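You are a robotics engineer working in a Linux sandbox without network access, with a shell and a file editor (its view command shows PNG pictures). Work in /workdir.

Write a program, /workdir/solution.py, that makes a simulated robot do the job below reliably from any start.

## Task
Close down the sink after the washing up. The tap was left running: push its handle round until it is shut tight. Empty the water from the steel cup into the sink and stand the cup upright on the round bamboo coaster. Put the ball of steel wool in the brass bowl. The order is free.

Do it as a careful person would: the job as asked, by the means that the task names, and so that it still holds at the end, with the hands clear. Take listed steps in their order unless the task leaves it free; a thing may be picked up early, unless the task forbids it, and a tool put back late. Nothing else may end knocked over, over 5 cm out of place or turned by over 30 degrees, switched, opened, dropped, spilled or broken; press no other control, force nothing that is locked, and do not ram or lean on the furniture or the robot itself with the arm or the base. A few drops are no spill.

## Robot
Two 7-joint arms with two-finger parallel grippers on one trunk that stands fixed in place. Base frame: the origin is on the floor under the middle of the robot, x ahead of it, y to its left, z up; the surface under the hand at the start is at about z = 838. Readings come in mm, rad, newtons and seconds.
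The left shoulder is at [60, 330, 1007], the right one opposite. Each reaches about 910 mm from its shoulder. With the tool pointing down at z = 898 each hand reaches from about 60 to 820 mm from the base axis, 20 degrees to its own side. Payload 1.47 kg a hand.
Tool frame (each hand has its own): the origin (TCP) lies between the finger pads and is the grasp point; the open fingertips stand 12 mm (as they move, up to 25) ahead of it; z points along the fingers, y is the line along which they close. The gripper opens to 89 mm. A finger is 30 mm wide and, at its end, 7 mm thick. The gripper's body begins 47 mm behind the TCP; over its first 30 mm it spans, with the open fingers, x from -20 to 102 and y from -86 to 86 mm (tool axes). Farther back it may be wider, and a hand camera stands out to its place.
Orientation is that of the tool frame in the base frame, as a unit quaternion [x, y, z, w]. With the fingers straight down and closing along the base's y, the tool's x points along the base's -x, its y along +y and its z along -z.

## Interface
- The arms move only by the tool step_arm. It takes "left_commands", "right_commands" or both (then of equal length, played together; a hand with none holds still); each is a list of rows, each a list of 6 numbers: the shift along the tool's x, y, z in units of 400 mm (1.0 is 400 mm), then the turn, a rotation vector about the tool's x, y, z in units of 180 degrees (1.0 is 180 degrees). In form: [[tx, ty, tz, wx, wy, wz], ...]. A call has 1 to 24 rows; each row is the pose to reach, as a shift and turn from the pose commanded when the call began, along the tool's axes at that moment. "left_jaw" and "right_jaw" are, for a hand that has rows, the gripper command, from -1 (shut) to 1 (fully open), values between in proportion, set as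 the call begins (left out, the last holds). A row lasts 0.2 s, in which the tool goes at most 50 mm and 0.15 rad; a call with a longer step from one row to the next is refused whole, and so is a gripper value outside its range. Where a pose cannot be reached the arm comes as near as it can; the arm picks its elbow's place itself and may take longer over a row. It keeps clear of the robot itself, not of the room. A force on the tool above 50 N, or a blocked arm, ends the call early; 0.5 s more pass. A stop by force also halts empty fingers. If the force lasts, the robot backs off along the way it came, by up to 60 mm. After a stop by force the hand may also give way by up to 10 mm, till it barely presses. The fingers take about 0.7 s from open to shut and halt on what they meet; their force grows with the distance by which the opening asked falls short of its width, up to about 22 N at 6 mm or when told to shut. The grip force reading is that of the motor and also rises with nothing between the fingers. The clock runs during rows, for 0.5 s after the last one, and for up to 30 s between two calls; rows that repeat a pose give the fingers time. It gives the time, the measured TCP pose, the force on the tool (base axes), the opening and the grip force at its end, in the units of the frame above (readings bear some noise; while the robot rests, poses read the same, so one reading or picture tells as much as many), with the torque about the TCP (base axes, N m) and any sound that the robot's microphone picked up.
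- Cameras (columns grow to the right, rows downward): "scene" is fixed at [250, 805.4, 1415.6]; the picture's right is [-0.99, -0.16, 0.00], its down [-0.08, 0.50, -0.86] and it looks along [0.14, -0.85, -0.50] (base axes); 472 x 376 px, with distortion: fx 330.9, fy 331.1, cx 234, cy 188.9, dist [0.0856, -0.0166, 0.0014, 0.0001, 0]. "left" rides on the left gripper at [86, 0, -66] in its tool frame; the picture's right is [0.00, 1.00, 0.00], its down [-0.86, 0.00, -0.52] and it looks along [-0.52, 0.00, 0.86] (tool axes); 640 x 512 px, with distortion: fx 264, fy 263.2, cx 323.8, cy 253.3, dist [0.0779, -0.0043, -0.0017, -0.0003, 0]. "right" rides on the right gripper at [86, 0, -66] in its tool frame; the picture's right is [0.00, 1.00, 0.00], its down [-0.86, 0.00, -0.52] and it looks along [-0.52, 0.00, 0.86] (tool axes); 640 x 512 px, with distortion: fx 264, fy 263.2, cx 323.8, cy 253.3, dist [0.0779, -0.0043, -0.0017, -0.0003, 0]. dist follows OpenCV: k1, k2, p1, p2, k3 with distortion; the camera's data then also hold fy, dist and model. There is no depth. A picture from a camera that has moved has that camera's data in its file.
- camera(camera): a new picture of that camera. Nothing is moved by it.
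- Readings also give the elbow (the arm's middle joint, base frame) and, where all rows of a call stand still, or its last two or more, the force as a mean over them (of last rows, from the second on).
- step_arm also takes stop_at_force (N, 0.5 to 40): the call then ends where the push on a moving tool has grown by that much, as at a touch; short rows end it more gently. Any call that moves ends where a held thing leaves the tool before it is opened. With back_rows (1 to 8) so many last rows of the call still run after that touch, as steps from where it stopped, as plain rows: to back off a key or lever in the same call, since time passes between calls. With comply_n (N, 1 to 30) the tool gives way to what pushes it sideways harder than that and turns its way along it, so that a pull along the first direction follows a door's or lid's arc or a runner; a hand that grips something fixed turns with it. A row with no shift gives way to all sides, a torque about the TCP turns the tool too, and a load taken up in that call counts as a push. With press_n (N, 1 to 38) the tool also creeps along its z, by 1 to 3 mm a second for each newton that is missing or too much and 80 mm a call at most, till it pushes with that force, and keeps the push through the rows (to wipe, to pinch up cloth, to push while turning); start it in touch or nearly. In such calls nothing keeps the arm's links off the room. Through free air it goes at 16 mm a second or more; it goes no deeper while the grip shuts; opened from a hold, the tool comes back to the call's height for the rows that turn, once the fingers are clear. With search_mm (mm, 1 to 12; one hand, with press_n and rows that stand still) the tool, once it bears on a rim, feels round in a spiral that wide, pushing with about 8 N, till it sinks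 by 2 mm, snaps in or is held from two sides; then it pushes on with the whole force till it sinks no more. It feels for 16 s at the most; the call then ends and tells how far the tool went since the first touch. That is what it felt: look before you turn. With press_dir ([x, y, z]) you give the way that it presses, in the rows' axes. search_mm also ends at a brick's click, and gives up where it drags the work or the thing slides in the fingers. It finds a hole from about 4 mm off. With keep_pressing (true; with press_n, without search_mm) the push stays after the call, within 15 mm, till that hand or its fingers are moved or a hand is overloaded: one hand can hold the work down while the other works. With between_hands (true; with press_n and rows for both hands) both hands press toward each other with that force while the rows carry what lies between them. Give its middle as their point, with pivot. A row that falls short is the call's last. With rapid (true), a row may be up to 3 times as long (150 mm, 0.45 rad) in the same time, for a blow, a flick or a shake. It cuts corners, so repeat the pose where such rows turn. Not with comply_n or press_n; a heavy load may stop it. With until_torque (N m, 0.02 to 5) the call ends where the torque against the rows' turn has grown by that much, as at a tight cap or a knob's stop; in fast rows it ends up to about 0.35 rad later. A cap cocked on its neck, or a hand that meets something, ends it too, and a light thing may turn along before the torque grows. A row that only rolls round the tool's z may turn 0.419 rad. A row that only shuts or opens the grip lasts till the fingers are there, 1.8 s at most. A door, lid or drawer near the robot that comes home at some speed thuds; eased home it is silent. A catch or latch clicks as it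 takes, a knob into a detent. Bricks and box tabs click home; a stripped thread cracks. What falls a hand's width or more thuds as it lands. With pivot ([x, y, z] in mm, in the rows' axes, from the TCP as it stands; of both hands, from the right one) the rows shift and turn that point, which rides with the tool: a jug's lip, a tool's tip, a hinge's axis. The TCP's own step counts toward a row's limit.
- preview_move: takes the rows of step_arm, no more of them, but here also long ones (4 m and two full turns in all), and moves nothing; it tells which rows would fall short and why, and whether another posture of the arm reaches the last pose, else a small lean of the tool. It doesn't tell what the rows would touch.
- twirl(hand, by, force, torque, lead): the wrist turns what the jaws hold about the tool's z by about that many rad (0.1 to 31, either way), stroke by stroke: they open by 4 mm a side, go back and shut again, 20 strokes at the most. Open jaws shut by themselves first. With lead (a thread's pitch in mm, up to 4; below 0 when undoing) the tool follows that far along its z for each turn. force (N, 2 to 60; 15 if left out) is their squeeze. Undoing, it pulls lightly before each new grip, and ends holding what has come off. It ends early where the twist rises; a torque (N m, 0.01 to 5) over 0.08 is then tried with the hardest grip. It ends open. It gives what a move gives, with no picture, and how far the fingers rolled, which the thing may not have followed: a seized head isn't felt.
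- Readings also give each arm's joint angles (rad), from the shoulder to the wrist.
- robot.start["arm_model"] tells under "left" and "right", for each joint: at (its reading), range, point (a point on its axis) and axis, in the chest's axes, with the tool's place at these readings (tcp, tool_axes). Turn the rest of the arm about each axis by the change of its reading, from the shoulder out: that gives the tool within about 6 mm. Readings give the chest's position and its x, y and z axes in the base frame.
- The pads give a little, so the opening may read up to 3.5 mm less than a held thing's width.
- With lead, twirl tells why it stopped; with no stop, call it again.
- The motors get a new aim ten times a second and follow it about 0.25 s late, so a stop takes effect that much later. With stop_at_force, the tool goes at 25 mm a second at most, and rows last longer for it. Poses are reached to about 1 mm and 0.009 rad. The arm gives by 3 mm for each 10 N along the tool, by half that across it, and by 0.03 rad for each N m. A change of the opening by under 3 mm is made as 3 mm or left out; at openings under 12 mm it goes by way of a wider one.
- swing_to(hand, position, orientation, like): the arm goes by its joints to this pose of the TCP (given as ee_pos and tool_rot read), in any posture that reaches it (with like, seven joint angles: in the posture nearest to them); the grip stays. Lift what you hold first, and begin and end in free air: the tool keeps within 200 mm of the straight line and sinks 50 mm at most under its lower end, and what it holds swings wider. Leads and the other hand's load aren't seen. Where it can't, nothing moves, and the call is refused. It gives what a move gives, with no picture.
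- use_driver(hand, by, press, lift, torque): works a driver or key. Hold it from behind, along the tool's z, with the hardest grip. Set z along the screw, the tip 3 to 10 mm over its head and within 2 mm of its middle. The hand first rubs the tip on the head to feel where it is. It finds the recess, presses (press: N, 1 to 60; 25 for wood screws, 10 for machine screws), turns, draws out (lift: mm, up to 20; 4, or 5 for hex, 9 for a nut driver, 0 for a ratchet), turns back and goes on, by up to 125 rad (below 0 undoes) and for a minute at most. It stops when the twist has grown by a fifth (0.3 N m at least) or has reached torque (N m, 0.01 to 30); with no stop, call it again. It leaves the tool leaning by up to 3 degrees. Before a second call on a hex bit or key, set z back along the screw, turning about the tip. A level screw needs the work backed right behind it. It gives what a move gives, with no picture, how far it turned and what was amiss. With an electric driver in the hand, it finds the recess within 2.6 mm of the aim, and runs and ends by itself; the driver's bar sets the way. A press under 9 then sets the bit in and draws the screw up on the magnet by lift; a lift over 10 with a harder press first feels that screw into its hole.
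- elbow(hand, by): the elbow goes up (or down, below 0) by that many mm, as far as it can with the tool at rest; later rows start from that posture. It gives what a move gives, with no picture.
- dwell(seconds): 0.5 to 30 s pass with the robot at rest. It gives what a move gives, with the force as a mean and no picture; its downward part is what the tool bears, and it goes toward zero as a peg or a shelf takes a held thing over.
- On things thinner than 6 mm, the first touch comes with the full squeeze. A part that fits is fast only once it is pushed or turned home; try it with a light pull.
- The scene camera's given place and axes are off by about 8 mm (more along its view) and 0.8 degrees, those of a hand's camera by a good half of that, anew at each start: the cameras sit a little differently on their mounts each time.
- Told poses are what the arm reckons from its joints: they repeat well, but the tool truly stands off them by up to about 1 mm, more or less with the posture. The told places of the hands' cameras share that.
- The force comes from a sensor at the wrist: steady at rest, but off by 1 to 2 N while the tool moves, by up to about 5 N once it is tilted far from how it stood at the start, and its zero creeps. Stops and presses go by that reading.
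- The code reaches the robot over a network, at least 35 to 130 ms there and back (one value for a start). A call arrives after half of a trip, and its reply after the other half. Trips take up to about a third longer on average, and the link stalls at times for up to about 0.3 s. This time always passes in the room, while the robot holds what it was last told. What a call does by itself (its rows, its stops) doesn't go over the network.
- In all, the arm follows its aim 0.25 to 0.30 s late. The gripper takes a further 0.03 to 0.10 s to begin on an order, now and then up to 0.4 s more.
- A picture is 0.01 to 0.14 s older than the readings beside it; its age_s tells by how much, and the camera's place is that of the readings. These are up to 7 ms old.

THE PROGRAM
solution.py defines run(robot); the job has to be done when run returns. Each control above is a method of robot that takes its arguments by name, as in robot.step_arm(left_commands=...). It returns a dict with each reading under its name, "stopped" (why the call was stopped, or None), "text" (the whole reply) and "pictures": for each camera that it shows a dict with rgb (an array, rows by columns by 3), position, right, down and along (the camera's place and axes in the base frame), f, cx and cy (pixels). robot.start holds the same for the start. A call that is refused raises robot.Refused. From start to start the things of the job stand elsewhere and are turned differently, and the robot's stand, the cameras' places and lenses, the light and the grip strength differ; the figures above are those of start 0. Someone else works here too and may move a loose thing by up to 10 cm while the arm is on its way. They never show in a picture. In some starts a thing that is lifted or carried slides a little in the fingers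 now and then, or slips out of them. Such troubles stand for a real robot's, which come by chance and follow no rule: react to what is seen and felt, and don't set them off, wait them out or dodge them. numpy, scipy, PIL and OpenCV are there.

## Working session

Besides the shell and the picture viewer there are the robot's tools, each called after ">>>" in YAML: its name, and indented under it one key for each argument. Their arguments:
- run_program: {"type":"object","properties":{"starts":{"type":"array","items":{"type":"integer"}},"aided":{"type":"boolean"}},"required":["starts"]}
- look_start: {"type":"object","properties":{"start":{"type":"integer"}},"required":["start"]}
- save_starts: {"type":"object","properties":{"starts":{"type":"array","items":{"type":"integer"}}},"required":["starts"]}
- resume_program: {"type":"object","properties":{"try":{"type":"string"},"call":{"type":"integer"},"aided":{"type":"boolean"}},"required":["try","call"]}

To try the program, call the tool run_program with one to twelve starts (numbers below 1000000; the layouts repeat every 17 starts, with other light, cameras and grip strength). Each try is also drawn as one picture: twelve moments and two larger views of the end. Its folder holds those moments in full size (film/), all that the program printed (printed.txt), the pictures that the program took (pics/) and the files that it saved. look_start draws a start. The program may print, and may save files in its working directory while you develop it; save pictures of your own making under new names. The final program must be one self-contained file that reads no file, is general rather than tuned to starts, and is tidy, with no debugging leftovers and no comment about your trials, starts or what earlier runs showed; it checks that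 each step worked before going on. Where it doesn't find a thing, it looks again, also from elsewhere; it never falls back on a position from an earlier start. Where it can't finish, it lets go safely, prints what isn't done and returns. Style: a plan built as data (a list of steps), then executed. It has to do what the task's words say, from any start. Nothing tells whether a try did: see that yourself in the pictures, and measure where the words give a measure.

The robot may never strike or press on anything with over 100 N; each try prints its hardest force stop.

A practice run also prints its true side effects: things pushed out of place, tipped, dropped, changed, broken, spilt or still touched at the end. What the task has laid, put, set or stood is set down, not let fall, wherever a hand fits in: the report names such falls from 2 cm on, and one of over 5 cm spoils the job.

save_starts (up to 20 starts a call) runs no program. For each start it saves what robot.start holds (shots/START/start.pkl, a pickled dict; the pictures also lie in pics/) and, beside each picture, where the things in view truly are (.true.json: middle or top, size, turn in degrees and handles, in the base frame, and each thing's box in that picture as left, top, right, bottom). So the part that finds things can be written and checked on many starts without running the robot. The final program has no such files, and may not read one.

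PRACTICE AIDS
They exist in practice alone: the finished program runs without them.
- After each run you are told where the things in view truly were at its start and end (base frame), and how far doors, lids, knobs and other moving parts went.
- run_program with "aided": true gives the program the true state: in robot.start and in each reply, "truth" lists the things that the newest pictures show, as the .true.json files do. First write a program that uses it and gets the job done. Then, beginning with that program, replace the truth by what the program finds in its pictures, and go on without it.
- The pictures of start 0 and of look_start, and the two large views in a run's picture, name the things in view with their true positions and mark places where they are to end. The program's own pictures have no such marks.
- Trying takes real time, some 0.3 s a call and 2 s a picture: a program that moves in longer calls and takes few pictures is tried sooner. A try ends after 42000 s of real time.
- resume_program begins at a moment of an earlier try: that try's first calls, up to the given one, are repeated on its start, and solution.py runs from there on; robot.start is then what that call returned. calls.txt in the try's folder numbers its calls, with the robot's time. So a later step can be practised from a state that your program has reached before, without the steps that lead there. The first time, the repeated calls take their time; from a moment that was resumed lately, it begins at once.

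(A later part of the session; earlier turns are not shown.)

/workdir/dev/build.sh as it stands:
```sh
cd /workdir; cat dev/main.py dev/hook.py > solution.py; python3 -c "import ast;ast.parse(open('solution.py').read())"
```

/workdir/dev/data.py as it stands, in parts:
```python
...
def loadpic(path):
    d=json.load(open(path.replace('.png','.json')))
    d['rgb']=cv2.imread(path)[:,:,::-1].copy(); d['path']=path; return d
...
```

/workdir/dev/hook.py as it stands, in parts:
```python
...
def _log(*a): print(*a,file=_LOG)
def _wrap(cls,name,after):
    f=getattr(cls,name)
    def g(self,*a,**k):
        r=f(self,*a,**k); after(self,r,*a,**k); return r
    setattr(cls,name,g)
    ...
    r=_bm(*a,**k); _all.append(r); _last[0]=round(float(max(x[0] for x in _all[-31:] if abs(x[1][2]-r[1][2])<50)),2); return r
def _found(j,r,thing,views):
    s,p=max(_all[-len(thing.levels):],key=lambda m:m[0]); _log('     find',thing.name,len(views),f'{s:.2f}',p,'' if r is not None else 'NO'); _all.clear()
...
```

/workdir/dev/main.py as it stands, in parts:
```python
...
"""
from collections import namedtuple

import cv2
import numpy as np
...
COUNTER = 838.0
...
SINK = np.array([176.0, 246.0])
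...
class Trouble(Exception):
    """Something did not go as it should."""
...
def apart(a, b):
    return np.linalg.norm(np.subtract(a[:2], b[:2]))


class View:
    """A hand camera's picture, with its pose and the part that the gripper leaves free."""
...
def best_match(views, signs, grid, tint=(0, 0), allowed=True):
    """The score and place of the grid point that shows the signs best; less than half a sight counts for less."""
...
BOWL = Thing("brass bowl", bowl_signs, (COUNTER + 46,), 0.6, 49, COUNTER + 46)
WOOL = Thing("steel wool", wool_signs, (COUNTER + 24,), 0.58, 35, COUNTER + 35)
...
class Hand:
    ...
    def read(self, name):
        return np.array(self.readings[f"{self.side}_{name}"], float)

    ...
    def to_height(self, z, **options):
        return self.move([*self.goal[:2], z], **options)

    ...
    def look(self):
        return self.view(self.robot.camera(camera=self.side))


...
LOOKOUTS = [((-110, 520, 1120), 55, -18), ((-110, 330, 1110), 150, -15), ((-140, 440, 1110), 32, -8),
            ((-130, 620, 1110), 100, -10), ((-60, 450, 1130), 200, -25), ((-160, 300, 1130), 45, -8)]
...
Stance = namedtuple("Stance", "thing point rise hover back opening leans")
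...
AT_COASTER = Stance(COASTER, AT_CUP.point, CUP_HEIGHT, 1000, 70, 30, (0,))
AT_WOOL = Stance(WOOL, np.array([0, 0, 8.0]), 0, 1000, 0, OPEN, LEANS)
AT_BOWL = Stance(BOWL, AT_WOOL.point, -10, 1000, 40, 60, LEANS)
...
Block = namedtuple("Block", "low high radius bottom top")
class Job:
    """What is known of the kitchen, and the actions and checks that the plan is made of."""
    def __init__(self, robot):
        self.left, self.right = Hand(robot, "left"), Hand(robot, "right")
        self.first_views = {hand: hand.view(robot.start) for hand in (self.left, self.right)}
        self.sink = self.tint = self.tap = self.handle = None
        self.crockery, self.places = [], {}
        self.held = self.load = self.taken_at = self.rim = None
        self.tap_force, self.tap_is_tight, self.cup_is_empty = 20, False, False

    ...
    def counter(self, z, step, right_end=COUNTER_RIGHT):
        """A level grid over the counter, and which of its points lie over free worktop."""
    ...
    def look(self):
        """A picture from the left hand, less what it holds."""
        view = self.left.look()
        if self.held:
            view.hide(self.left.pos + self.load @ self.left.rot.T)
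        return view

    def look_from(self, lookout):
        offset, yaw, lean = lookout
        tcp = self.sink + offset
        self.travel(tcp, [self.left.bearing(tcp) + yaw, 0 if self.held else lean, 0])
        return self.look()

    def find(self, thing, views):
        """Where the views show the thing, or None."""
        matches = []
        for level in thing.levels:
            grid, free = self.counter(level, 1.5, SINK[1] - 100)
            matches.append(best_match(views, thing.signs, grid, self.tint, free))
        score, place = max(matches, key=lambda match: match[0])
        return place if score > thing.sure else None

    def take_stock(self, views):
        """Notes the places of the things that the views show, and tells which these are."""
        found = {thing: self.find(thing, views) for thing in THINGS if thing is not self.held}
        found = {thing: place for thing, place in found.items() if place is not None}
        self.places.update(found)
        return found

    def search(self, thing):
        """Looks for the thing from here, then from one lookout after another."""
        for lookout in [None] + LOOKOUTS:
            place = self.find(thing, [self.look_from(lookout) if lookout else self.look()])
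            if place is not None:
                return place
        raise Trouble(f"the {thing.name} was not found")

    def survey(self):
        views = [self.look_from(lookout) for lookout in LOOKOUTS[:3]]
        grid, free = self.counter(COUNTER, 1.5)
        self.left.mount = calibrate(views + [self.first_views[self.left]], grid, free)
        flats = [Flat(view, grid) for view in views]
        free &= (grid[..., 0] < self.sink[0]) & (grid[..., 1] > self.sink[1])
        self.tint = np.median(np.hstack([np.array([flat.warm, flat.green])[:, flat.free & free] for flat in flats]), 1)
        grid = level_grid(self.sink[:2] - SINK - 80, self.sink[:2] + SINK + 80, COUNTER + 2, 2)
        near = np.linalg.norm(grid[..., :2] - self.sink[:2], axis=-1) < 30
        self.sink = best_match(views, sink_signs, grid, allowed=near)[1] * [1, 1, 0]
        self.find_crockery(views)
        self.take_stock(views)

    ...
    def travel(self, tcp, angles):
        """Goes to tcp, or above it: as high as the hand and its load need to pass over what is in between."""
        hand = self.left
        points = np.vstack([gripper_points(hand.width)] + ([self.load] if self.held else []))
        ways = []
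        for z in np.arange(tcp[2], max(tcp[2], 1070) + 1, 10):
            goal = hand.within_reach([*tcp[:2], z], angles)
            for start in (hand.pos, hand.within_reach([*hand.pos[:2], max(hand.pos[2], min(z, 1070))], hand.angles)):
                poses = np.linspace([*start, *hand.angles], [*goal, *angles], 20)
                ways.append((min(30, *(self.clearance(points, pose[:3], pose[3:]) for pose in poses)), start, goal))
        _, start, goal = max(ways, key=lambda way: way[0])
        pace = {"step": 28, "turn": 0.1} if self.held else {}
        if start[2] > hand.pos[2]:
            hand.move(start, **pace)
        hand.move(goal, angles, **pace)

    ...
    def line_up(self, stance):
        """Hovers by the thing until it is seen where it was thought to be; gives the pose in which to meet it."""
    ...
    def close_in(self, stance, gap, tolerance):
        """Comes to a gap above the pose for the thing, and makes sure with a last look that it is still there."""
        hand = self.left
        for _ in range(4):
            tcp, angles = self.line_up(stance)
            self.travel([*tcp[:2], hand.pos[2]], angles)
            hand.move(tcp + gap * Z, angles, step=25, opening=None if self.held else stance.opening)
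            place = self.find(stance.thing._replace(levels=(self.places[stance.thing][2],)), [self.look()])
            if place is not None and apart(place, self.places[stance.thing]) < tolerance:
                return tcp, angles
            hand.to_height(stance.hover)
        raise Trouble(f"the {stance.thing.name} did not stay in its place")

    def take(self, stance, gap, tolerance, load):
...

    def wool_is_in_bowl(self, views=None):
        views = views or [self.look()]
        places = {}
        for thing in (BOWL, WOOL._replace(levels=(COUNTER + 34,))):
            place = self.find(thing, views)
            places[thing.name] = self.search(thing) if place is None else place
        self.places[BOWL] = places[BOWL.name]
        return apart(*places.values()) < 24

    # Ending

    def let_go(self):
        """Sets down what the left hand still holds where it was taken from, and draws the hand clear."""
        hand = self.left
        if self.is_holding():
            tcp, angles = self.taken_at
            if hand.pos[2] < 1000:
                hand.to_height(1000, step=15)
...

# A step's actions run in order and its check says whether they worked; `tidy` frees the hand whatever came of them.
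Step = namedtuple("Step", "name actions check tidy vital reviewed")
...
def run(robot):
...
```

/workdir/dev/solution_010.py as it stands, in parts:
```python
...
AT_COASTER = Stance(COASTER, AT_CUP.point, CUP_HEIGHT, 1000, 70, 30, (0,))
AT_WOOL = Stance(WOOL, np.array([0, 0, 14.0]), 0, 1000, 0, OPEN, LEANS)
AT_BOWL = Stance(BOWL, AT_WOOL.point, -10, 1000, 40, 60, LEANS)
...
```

```bash
cd /workdir && sed -n '22,34p' runs/012_start41/log.txt | cut -c1-130; grep -n "angles steel wool" runs/012_start41/log.txt | head -1; awk '/angles steel wool/{f=1} f' runs/012_start41/log.txt | cut -c1-130 | grep -v " NO$" | head -34; echo ======; sed -n '22,30p' runs/012_start45/log.txt | cut -c1-130;  awk '/angles steel wool/{f=1} f' runs/012_start45/log.txt | cut -c1-130 | grep -v "cup.* NO$\|coaster.* NO$" | head -120
```

```text
26.3 r 6 [ 765.4 -320.4 1105.2] [190.4 -49.9  -0.5] w 88.8 F [ 0.2 -0.2  0.3] jaw 89.0   
   picture 9
   tap [ 848.  -306.5 1040.5] 58.0 mount [ 3.7 -0.1 -2.8  0.1  0.  -0.2]
29.7 r 7 [ 805.5 -399.7 1090.7] [222.2 -55.5   0.3] w 0.0 F [-0.1  0.5 -0.4] jaw 0   
33.5 r 14 [ 847.7 -361.  1049. ] [222.3 -55.2  -0. ] w 0.0 F [-0.1  0.2 -0.2]  6  
37.7 r 14 [ 804.1 -330.6 1052. ] [208.  -54.8  -1. ] w 0.0 F [-0.6 -1.6  1.5]  20 stopped in row 14 (right hand): the forc 
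39.2 r 4 [ 803.  -339.2 1049.8] [208.  -54.7  -0. ] w 0.0 F [ 0.2  0.2 -0.2]    
40.6 r 4 [ 745.7 -369.7 1097.1] [208.1 -54.8  -0.4] w 0.0 F [ 0.2  0.2 -0.4]    
42.2 r 5 [ 762.4 -322.4 1104.5] [190.3 -50.1  -0.1] w 88.8 F [ 0.5  0.1 -0.4] jaw 89.0   
   picture 10
44.2 r 6 [ 718.1 -406.2 1046. ] [214.8 -54.8   0.2] w 88.8 F [ 0.2 -0.5  0. ] jaw 89.0   
   picture 11
   tap [ 849.5 -306.  1040. ] -1.0 mount [ 3.7 -0.1 -2.8  0.1  0.  -0.2]
85:   angles steel wool [ 78.7 -10.    0. ] room 31
   angles steel wool [ 78.7 -10.    0. ] room 31
107.2 l 9 [638.6  44.8 999.3] [78.6 -9.6 -0.2] w 88.8 F [-0.3 -0.1  0.2]    
   picture 20
     find brass bowl 1 0.81 [581. 152. 884.] 
     find steel wool 1 0.91 [644.   30.5 862. ] 
   angles steel wool [ 77.8 -10.    0. ] room 38
109.0 l 3 [645.   32.3 998.7] [ 78.6 -10.4  -0.1] w 88.8 F [ 0.  -0.2  0.1]    
110.8 l 6 [644.4  32.2 919.7] [ 78.5 -10.    0.1] w 88.8 F [-0.1 -0.5 -0.1] jaw 89.0   
   picture 21
     find steel wool 1 0.90 [644.   30.5 862. ] 
114.0 l 12 [644.6  32.4 869.7] [ 79.  -10.    0.2] w 88.8 F [-0.1 -0.4  0.1]  4  
115.4 l 4 [644.6  32.5 873.9] [ 79.1 -10.   -0.2] w 52.8 F [-0.2 -0.5  1. ] jaw 0  stopped in row 3 (left hand): the force  ['stop
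118.0 l 10 [643.4  31.7 979.5] [ 79.  -10.1   0.2] w 42.3 F [ 0.  -0.2 -0.4]    ['stops so far: 1, the hardest at 50 N']
   angles brass bowl [76.1  0.   0. ] room 29
120.6 l 9 [ 590.8  191.8 1029.5] [76.1 -0.1  0.3] w 41.1 F [-0.2 -0.6  0. ]    ['stops so far: 1, the hardest at 50 N']
   picture 22
     find steel cup 1 0.74 [516.5 296.  949. ] 
     find brass bowl 1 0.96 [578. 155. 884.] 
   angles brass bowl [76.3  0.   0. ] room 28
122.5 l 4 [ 578.   153.8 1029.7] [76.1  0.2 -0.1] w 41.1 F [-0.2 -0.5 -0.3]    ['stops so far: 1, the hardest at 50 N']
124.3 l 6 [577.8 156.  933.4] [76.1  0.1 -0.2] w 41.1 F [-0.3 -0.4 -0.1]    ['stops so far: 1, the hardest at 50 N']
   picture 23
     find brass bowl 1 0.97 [579.5 153.5 884. ] 
127.7 l 13 [578.5 154.8 903.3] [76.1 -0.1  0.2] w 41.1 F [ 0.  -0.6 -0.2]  1.5  ['stops so far: 1, the hardest at 50 N']
130.2 l 13 [577.6 155.6 884. ] [76.1  0.2 -0.3] w 42.0 F [0.1 0.5 0.3]  1.5 stopped in row 9 (left hand): the force  ['stops so fa
131.4 l 3 [577.9 155.4 892.7] [76.1  0.2 -0.3] w 42.0 F [-0.2 -0.5 -0.1]    ['stops so far: 1, the hardest at 50 N']
133.0 l 4 [578.1 155.3 893.1] [76.1  0.2 -0.3] w 56.7 F [ 0.2 -1.1  0.5] jaw 58   ['stops so far: 1, the hardest at 50 N']
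134.4 l 4 [577.5 156.1 904.5] [76.1  0.2 -0.3] w 56.7 F [-0.1 -0.3 -2.3]    ['stops so far: 1, the hardest at 50 N']
136.2 l 4 [577.3 156.  905.5] [76.1  0.2 -0.3] w 74.4 F [-0.2 -0.5  0. ] jaw 75   ['stops so far: 1, the hardest at 50 N']
138.0 l 6 [577.8 155.3 965.9] [76.1  0.2 -0.1] w 74.4 F [-0.1 -0.4  0.1]    ['stops so far: 1, the hardest at 50 N']
139.4 l 4 [ 577.1  155.8 1029.9] [76.1  0.2 -0.1] w 88.5 F [-0.3 -0.4 -0.2] jaw 89.0   ['stops so far: 1, the hardest at 50 N']
   picture 24
     find brass bowl 1 0.80 [587.  156.5 884. ] 
     find steel wool 1 0.77 [588.5 159.5 872. ] 
======
25.8 r 6 [ 666.  -221.7 1105.4] [189.7 -50.    0.4] w 88.8 F [ 0.  -0.3  0.2] jaw 89.0   
   picture 9
   tap [ 748.  -205.  1040.5] 58.0 mount [ 2.2 -0.2  2.4  0.3 -0.1 -0.1]
29.3 r 7 [ 704.9 -297.  1090.8] [222.5 -54.9   0.2] w 0.0 F [-0.1 -0.2  0. ] jaw 0   
33.1 r 14 [ 748.4 -260.4 1050. ] [222.3 -54.8   0.1] w 0.0 F [-0.1 -0.2 -0.3]  6  
37.2 r 14 [ 703.9 -228.6 1051.2] [206.9 -55.1  -1.3] w 0.0 F [-1.1 -1.8  0.3]  20 stopped in row 14 (right hand): the forc 
38.6 r 4 [ 704.2 -237.8 1051.1] [206.8 -55.2  -1.1] w 0.0 F [-0.2  0.   0. ]    
40.0 r 4 [ 644.7 -266.1 1096.6] [206.9 -55.2  -1.3] w 0.0 F [-0.2 -0.2 -0.2]    
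41.8 r 5 [ 663.2 -220.2 1105.7] [190.2 -49.7   0.1] w 88.8 F [-0.2 -0.1 -0.1] jaw 89.0   
   angles steel wool [70.6  0.   0. ] room -14
106.9 l 8 [ 673.1  283.4 1000.2] [70.8 -0.  -0.2] w 88.8 F [ 0.2 -0.3  0.1]    
   picture 20
     find brass bowl 1 0.53 [493.  395.5 884. ] NO
     find steel wool 1 0.69 [682.  287.5 862. ] 
   angles steel wool [71.1  0.   0. ] room -16
108.7 l 3 [ 682.5  288.1 1000. ] [70.7 -0.1  0.2] w 88.8 F [ 0.1 -0.3 -0.5]    
110.5 l 6 [681.7 287.3 919.6] [70.7  0.2 -0. ] w 88.8 F [ 0.2 -0.3 -0.2] jaw 89.0   
   picture 21
     find steel wool 1 0.72 [682. 292. 862.] 
113.6 l 12 [682.1 287.2 869.9] [70.7  0.2 -0. ] w 88.8 F [ 0.  -0.3 -0.2]  4  
115.6 l 4 [683.5 287.2 875.5] [70.2  0.3  0.4] w 46.0 F [-1.5 -0.1  6.8] jaw 0   
118.0 l 9 [681.2 288.3 975.6] [70.6 -0.4 -0.3] w 43.7 F [ 0.3 -0.5 -0.7]    
   angles brass bowl [343.8  20.    0. ] room 19
119.5 l 4 [ 681.2  288.1 1009.5] [70.7  0.1  0.1] w 43.7 F [ 0.1 -0.5 -0.9]    
123.7 l 18 [ 629.   320.7 1009.5] [161.9   7.1   0.1] w 43.2 F [-0.2 -0.5 -0.4]    
127.9 l 18 [ 577.6  354.6 1008.8] [252.6  13.5  -0.2] w 43.2 F [ 0.2 -0.5 -0.7]    
132.2 l 18 [ 524.8  387.4 1010.8] [343.7  20.   -0.2] w 43.2 F [ 0.1 -0.1 -0.2]    
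   picture 22
     find steel cup 1 0.84 [478. 271. 949.] 
     find brass bowl 1 0.92 [487.  401.5 884. ] 
   angles brass bowl [344.5  20.    0. ] room 21
133.9 l 3 [ 524.7  387.1 1031.1] [343.7  20.   -0.2] w 43.2 F [ 0.4 -0.1 -0.6]    
135.3 l 4 [ 483.9  402.6 1030.5] [343.9  19.9   0.3] w 43.2 F [ 0.4  0.  -0.5]    
137.1 l 6 [484.7 402.1 933.4] [343.8  20.3   0.1] w 43.2 F [ 0.1  0.1 -0.9]    
   picture 23
     find brass bowl 1 0.77 [485.5 401.5 884. ] 
140.5 l 13 [485.  402.8 902.2] [343.8  19.9  -0. ] w 43.2 F [ 0.3 -0.3 -0.6]  1.5  
142.7 l 13 [484.4 401.9 886.9] [343.9  20.2   0. ] w 43.2 F [ 0.  -0.1 -0.3]  1.5 stopped in row 8 (left hand): the force  
143.9 l 3 [484.1 401.8 891.4] [343.9  20.2   0. ] w 43.2 F [ 0.1  0.2 -0.5]    
145.5 l 4 [484.1 401.9 891.6] [343.9  20.3   0.2] w 57.3 F [ 0.2  0.1 -0.3] jaw 58   
146.9 l 4 [484.5 401.9 905. ] [343.8  20.4   0.1] w 56.8 F [ 0.2 -0.3 -2.4]    
148.7 l 4 [484.8 401.9 905.5] [343.8  19.9  -0. ] w 74.3 F [ 0.2 -0.1 -0.5] jaw 75   
150.5 l 6 [483.8 401.3 965.9] [344.1  20.3  -0. ] w 74.3 F [ 0.2  0.  -0.6]    
151.9 l 4 [ 484.1  402.1 1029.4] [344.1  20.3  -0. ] w 88.3 F [ 0.1  0.1 -0.6] jaw 89.0   
   picture 24
     find brass bowl 1 0.84 [479.5 407.5 884. ] 
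     find steel wool 1 0.78 [485.5 406.  872. ] 
157.2 l 22 [ 466.5  358.9 1075.3] [198.1   1.    0. ] w 88.3 F [ 0.1 -0.1 -0.1]    
162.2 l 22 [ 450.6  314.5 1119.8] [ 52.8 -18.1   0.2] w 88.3 F [ 0.  -0.1 -0.2]    
   picture 25
165.3 l 12 [ 450.3  125.1 1110.8] [122.6 -15.   -0.3] w 88.3 F [ 0.2  0.2 -0.2]    
   picture 26
169.4 l 17 [ 420.6  235.2 1109.9] [16.9 -7.8  0. ] w 88.3 F [ 0.3 -0.6 -0.1]    
   picture 27
     find steel cup 3 0.80 [478. 268. 949.] 
     find brass bowl 3 0.82 [479.5 404.5 884. ] 
     find steel wool 3 0.50 [485.5 407.5 872. ] NO
   picture 28
     find steel wool 1 0.55 [485.5 409.  872. ] NO
172.8 l 8 [ 449.5  315.2 1120.1] [ 52.9 -18.1  -0.1] w 88.3 F [ 0.5 -0.5 -0.2]    
   picture 29
     find steel wool 1 0.45 [485.5 406.  872. ] NO
175.9 l 12 [ 450.3  125.2 1110. ] [122.4 -14.9  -0.2] w 88.3 F [ 0.6  0.  -0.4]    
   picture 30
     find steel wool 1 0.28 [710.5 287.5 872. ] NO
180.0 l 17 [ 420.2  234.4 1109.3] [16.9 -7.9 -0. ] w 88.3 F [ 0.5 -0.7 -0.5]    
   picture 31
     find steel wool 1 0.55 [485.5 407.5 872. ] NO
183.8 l 15 [ 429.5  415.9 1110.2] [113.1  -9.8  -0.1] w 88.3 F [ 0.2 -0.6 -0.3]    
   picture 32
     find steel wool 1 0.56 [482.5 406.  872. ] NO
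187.2 l 13 [ 499.8  245.2 1130.6] [189.1 -25.2  -0.2] w 88.3 F [ 0.5 -0.1 -0.3]    
   picture 33
     find steel wool 1 0.58 [481.  407.5 872. ] NO
190.9 l 15 [ 450.1  169.8 1130.9] [ 99.8 -16.7  -0.1] w 88.3 F [-0.3 -0.1 -0.2]    
194.5 l 15 [ 399.6   94.5 1129.6] [10.5 -7.9 -0.3] w 88.3 F [ 0.2 -0.1  0. ]    
   picture 34
     find steel wool 1 0.54 [485.5 403.  872. ] NO
   picture 35
     find steel wool 1 0.50 [490.  413.5 862. ] NO
197.0 l 8 [ 451.4  315.9 1119.4] [ 52.7 -18.3   0.2] w 88.3 F [ 0.1 -0.5  0.1]    
   picture 36
     find steel wool 1 0.45 [487. 409. 862.] NO
200.1 l 12 [ 449.1  124.4 1109.5] [122.2 -14.9   0.1] w 88.3 F [ 0.1  0.1 -0.5]    
   picture 37
     find steel wool 1 0.28 [761.5  67.  862. ] NO
204.2 l 17 [ 420.2  235.3 1110.1] [17.2 -8.1  0. ] w 88.3 F [ 0.  -0.5 -0.1]    
   picture 38
     find steel wool 1 0.56 [488.5 413.5 862. ] NO
208.0 l 15 [ 429.9  414.3 1110.4] [113.3  -9.7   0.1] w 88.3 F [ 0.1 -0.1 -0.5]    
   picture 39
     find steel wool 1 0.54 [484. 409. 862.] NO
211.3 l 13 [ 499.4  245.6 1130.6] [188.9 -25.1  -0.2] w 88.3 F [ 0.3  0.4 -0.3]    
   picture 40
     find steel wool 1 0.61 [482.5 410.5 862. ] 
   angles steel wool [335.8   0.    0. ] room 0
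214.8 l 13 [ 490.5  327.7 1064.9] [262.2 -12.5  -0.2] w 88.3 F [ 0.  -0.4 -0.5]    
218.0 l 13 [ 482.4  411.1 1000.4] [335.8   0.    0. ] w 88.3 F [ 0.  -0.3 -0.2]    
   picture 41
     find steel cup 1 0.84 [478. 271. 949.] 
     find brass bowl 1 0.84 [479.5 407.5 884. ] 
     find steel wool 1 0.84 [488.5 404.5 862. ] 
   angles steel wool [344.9  10.    0. ] room 2
219.8 l 3 [ 488.2  403.2 1000.2] [335.8   0.    0. ] w 88.3 F [ 0.  -0.2 -0.1]    
221.6 l 6 [488.8 405.7 919.9] [335.8   0.    0. ] w 88.3 F [ 0.  -0.4  0.1] jaw 89.0   
   picture 42
     find steel wool 1 0.89 [493. 403. 862.] 
223.9 l 12 [489.1 405.2 895.7] [335.8   0.    0. ] w 88.8 F [0.5 0.  0.7]  4 stopped in row 8 (left hand): the force  
225.2 l 4 [489.  405.1 895.7] [335.8   0.    0. ] w 88.8 F [ 0.5 -0.2  0.4] jaw 89.0   
227.7 l 9 [ 488.9  404.1 1029.9] [335.8   0.    0. ] w 88.3 F [ 0.2 -0.3 -0.4]    
229.1 l 4 [ 488.8  404.2 1029.6] [335.8   0.    0. ] w 88.3 F [ 0.3 -0.2 -0.1] jaw 89.0   
   angles steel wool [344.9  10.    0. ] room 2
230.7 l 4 [486.7 405.2 999.9] [344.7  10.2  -0.2] w 88.3 F [ 0.1 -0.2 -0.2]    
   picture 43
     find steel cup 1 0.51 [476.5 271.  949. ] 
     find brass bowl 1 0.82 [479.5 407.5 884. ] 
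     find steel wool 1 0.83 [490.  404.5 862. ] 
   angles steel wool [344.8  10.    0. ] room 2
232.6 l 3 [ 488.9  404.6 1000. ] [345.3   9.9   0.2] w 88.3 F [ 0.2 -0.2  0.2]    
234.4 l 6 [488.5 405.5 919.7] [344.8   9.9  -0.2] w 88.3 F [0.4 0.  0.1] jaw 89.0   
   picture 44
     find steel wool 1 0.86 [496. 403. 862.] 
236.6 l 12 [488.4 405.5 897.6] [344.6   9.8  -0.1] w 88.8 F [ 0.  -0.2  1. ]  4 stopped in row 7 (left hand): the force  
238.0 l 4 [488.4 405.4 897.6] [344.6  10.   -0.1] w 88.8 F [-0.2 -0.1  0.7] jaw 89.0   
240.4 l 9 [ 488.7  406.  1029.6] [344.7  10.   -0.2] w 88.3 F [ 0.  -0.2 -0.2]    
241.8 l 4 [ 488.7  405.8 1029.7] [344.7  10.   -0.2] w 88.3 F [ 0.1 -0.3 -0.2] jaw 89.0   
   angles steel wool [344.8  10.    0. ] room 2
243.2 l 3 [488.8 404.3 999.5] [344.8   9.8   0.3] w 88.3 F [ 0.3 -0.4 -0.3]    
   picture 45
```

```bash
cd /workdir && cat dev/data.py; ls runs/010_start45/pics | head -8; python3 - <<'EOF'
p='dev/main.py'; s=open(p).read()
s=s.replace("AT_WOOL = Stance(WOOL, np.array([0, 0, 8.0])","AT_WOOL = Stance(WOOL, np.array([0, 0, 14.0])")
open(p,'w').write(s)
EOF
```

```text
import glob, pickle, json, numpy as np, cv2, os
def loadpic(path):
    d=json.load(open(path.replace('.png','.json')))
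    d['rgb']=cv2.imread(path)[:,:,::-1].copy(); d['path']=path; return d
def run_data(run):
    M=pickle.load(open(run+'/meta.pkl','rb'))
    fs=[f for f in sorted(glob.glob(run+'/pics/*.png')) if '/000_' not in f]
    out=[]
    for m,f in zip(M,fs):
        if m['tag']=='scene': continue
        m=dict(m); m['pic']=loadpic(f); out.append(m)
    return out
RUNS=sorted(glob.glob('/workdir/runs/00[78]_*'))
000_left.json
000_left.png
000_right.json
000_right.png
000_scene.json
000_scene.png
002_left.json
002_left.png
```

```bash
cd /workdir && cat > dev/replay.py <<'EOF'
import glob, pickle, re, sys, numpy as np
sys.path.insert(0,'/workdir/dev')
import main as m
from data import loadpic
def load(run):
    """views by log picture index, and a Job with sink/tint/crockery from the log"""
    M=pickle.load(open(run+'/meta.pkl','rb'))
    fs=[run+'/pics/000_left.png',run+'/pics/000_right.png']+[f for f in sorted(glob.glob(run+'/pics/*.png')) if '/000_' not in f]
    mount={s:[x['mount'] for x in M if x['side']==s][-1] for s in('left','right')}
    V=[m.View(loadpic(f),x['pos'],x['rot'],x['width'],mount[x['side']]) for x,f in zip(M,fs)]
    line=[l for l in open(run+'/log.txt') if l.startswith('   sink')][0]
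    nums=[float(x) for x in re.findall(r'-?\d+\.\d*',line)]
    j=m.Job.__new__(m.Job); j.sink=np.array(nums[:3]); j.tint=np.array(nums[3:5])/10
    b=np.array(nums[11:]).reshape(-1,2,2)+j.sink[:2]
    j.crockery=[m.Block(x[0],x[1],0,0,952) for x in b]; j.places={}; j.held=None
    return j,V,M,fs
EOF
cat > dev/t15.py <<'EOF'
from replay import *
from multiprocessing import Pool
def one(run):
    j,V,M,fs=load(run); out=[run[-12:]]
    W=m.WOOL._replace(levels=(872,))
    grid,free=j.counter(872,1.5,m.SINK[1]-100)
    for name,sets in (('empty',[V[2:5],V[2:3],V[3:4],V[4:5]]),('full',[V[-3:],V[-3:-2],V[-2:-1],V[-1:],V[-4:-3]])):
        bowl=j.find(m.BOWL,sets[0])
        near=np.linalg.norm(grid[...,:2]-bowl[:2],axis=-1)<24
        out.append(name+' '+' '.join('%.2f'%m.best_match(v,W.signs,grid,j.tint,near)[0] for v in sets))
    return ' | '.join(out)
if __name__=='__main__':
    for r in Pool(4).map(one,sorted(glob.glob('/workdir/runs/010_*'))+['/workdir/runs/009_start30','/workdir/runs/012_start41']): print(r)
EOF
cd dev && python3 t15.py
```

```text
/010_start31 | empty 0.03 0.02 0.02 0.03 | full 0.77 0.77 0.76 0.78 0.75
/010_start32 | empty 0.03 0.02 0.04 0.02 | full 0.56 0.55 0.55 0.59 0.56
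/010_start33 | empty 0.03 0.02 0.08 0.03 | full 0.71 0.71 0.76 0.69 0.78
/010_start34 | empty 0.04 0.09 0.04 0.03 | full 0.75 0.77 0.76 0.76 0.75
/010_start41 | empty 0.03 0.02 0.04 0.02 | full 0.73 0.73 0.74 0.73 0.75
/010_start45 | empty 0.03 0.03 0.03 0.04 | full 0.58 0.57 0.06 0.61 0.58
/009_start30 | empty 0.03 0.03 0.05 0.03 | full 0.69 0.73 0.64 0.72 0.75
/012_start41 | empty 0.03 0.02 0.04 0.02 | full 0.70 0.73 0.70 0.67 0.78
```

```bash
cd /workdir && python3 - <<'EOF'
p='dev/main.py'; s=open(p).read()
def between(a,b,new):
    global s
    i=s.index(a); k=s.index(b,i); s=s[:i]+new+s[k:]
def rep(a,b):
    global s
    assert s.count(a)==1,(a,s.count(a)); s=s.replace(a,b)
rep("from collections import namedtuple\n","from collections import namedtuple\nfrom itertools import cycle, islice\n")
rep("        self.crockery, self.places = [], {}\n","        self.crockery, self.places, self.lookouts = [], {}, cycle(LOOKOUTS)\n")
between("    def find(self, thing, views):","    def take_stock",'''    def match(self, thing, views, near=None):
        """The score and place of what looks most like the thing, on all the counter or near a given place."""
        matches = []
        for level in thing.levels:
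            grid, free = self.counter(level, 1.5, SINK[1] - 100)
            if near is not None:
                free = np.linalg.norm(grid[..., :2] - near[:2], axis=-1) < 50
            matches.append(best_match(views, thing.signs, grid, self.tint, free))
        return max(matches, key=lambda match: match[0])

    def find(self, thing, views):
        """Where the views show the thing, or None."""
        score, place = self.match(thing, views)
        return place if score > thing.sure else None

''')
between("    def search(self, thing):","    def survey",'''    def search(self, thing):
        """Looks for the thing from here, from one lookout after another, and at last closely at what resembled it."""
        hunches = [self.match(thing, [self.look()])]
        for lookout in islice(self.lookouts, len(LOOKOUTS)):
            hunches.append(self.match(thing, [self.look_from(lookout)]))
        raise Trouble(f"the {thing.name} was not found")

''')
open(p,'w').write(s)
EOF
grep -n "def search" -A8 dev/main.py
```

```text
530:    def search(self, thing):
531-        """Looks for the thing from here, from one lookout after another, and at last closely at what resembled it."""
532-        hunches = [self.match(thing, [self.look()])]
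533-        for lookout in islice(self.lookouts, len(LOOKOUTS)):
534-            hunches.append(self.match(thing, [self.look_from(lookout)]))
535-        raise Trouble(f"the {thing.name} was not found")
536-
537-    def survey(self):
538-        views = [self.look_from(lookout) for lookout in LOOKOUTS[:3]]
```

```bash
cd /workdir && python3 - <<'EOF'
p='dev/main.py'; s=open(p).read()
def between(a,b,new):
    global s
    i=s.index(a); k=s.index(b,i) if b else len(s); s=s[:i]+new+s[k:]
def rep(a,b):
    global s
    assert s.count(a)==1,(a,s.count(a)); s=s.replace(a,b)
between("    def search(self, thing):","    def survey",'''    def search(self, thing):
        """Looks for the thing from here, from one lookout after another, and at last closely at what resembled it."""
        hunches = []

        def views():
            yield self.look()
            yield from map(self.look_from, islice(self.lookouts, len(LOOKOUTS)))
            for _, spot in sorted(hunches, key=lambda hunch: -hunch[0])[:3]:
                yield self.look_from(((*np.minimum((spot - self.sink)[:2], (60, 650)), 1040), 45, 0))

        for view in views():
            score, place = self.match(thing, [view])
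            if score > thing.sure:
                return place
            hunches.append((score, place))
        raise Trouble(f"the {thing.name} was not found")

''')
rep('''            place = self.find(stance.thing._replace(levels=(self.places[stance.thing][2],)), [self.look()])
            if place is not None and apart(place, self.places[stance.thing]) < tolerance:
                return tcp, angles
            hand.to_height(stance.hover)
        raise Trouble(f"the {stance.thing.name} did not stay in its place")
''','''            score, place = self.match(thing._replace(levels=self.places[thing][2:]), [self.look()])
            if score > 0.65 * thing.sure and apart(place, self.places[thing]) < tolerance:
                return tcp, angles
            hand.to_height(stance.hover)
        raise Trouble(f"the {thing.name} did not stay in its place")
''')
rep('''        hand = self.left
        for _ in range(4):
            tcp, angles = self.line_up(stance)''','''        hand, thing = self.left, stance.thing
        for _ in range(4):
            tcp, angles = self.line_up(stance)''')
rep('''        hand = self.left
        tcp, angles = self.close_in(stance, gap, tolerance)
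''','''        hand = self.left
        if self.held:
            raise Trouble(f"the hand still holds the {self.held.name}")
        tcp, angles = self.close_in(stance, gap, tolerance)
''')
between("    def wool_is_in_bowl(self","    # Ending",'''    def shows_wool_in_bowl(self, views):
        bowl = self.find(BOWL, views)
        if bowl is None:
            return False
        score, wool = self.match(WOOL._replace(levels=(COUNTER + 34,)), views, near=bowl)
        return score > 0.35 and apart(wool, bowl) < 24

    def wool_is_in_bowl(self, views=None):
        """In doubt the hand looks again from right above the bowl."""
        if self.shows_wool_in_bowl(views or [self.look()]):
            return True
        self.line_up(AT_BOWL)
        return self.shows_wool_in_bowl([self.look()])

''')
between("# A step's actions run in order",None,'''# A step's actions run in order, after trouble its `recovery` follows, and its check says whether it has worked.
# `tidy` runs whatever came of it. Nothing goes on without a `vital` step; a `reviewed` one is checked again at the end.
Step = namedtuple("Step", "name actions check recovery tidy vital reviewed", defaults=((), (), False, False))

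PLAN = [
    Step("look over the sink and the counter", [Job.find_sink, Job.survey], Job.is_surveyed, vital=True),
    Step("shut the tap", [Job.go_to_tap, Job.push_handle], Job.tap_is_shut, tidy=[Job.park_right]),
    Step("empty the cup and stand it on the coaster", [Job.take_cup, Job.empty_cup, Job.set_cup_on_coaster],
         Job.cup_is_on_coaster, recovery=[Job.let_go], reviewed=True),
    Step("put the steel wool in the bowl", [Job.take_wool, Job.set_wool_in_bowl],
         Job.wool_is_in_bowl, recovery=[Job.let_go], reviewed=True),
]
TRIES = 4


def run(robot):
    job = Job(robot)

    def attempt(action, *arguments):
        """What the action gives, or False after trouble."""
        try:
            result = action(job, *arguments)
            return True if result is None else result
        except (Trouble, robot.Refused) as trouble:
            print(f"Trouble: {trouble}.")
            return False

    def try_once(step):
        if not all(map(attempt, step.actions)):
            for action in step.recovery:
                attempt(action)
        return attempt(step.check)

    def carry_out(step):
        worked = any(try_once(step) for _ in range(TRIES))
        for action in step.tidy:
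            attempt(action)
        return worked

    done = {}
    for step in PLAN:
        done[step.name] = carry_out(step)
        if step.vital and not done[step.name]:
            break
    else:
        for last in (False, False, True):
            views = attempt(Job.review) or None
            undone = [step for step in PLAN if step.reviewed and done[step.name] and not attempt(step.check, views)]
            for step in undone:
                done[step.name] = not last and carry_out(step)
            if not undone:
                break
    left_over = [step.name for step in PLAN if not done.get(step.name)]
    print("Not done: " + "; ".join(left_over) + "." if left_over else "All done.")
''')
open(p,'w').write(s)
p='dev/hook.py'; s=open(p).read()
i=s.index("def _found(")
s=s[:i]+'''def _matched(j,r,thing,views,near=None):
    _all.clear()
    if r[0]>0.6*thing.sure or near is not None: _log('     match',thing.name,len(views),f'{r[0]:.2f}',r[1],'' if r[0]>thing.sure else 'NO')
_wrap(Job,'match',_matched)
'''
open(p,'w').write(s)
EOF
sh dev/build.sh; python3 -m pyflakes dev/main.py 2>&1 | head
```

```text
python3.13: No module named pyflakes
```

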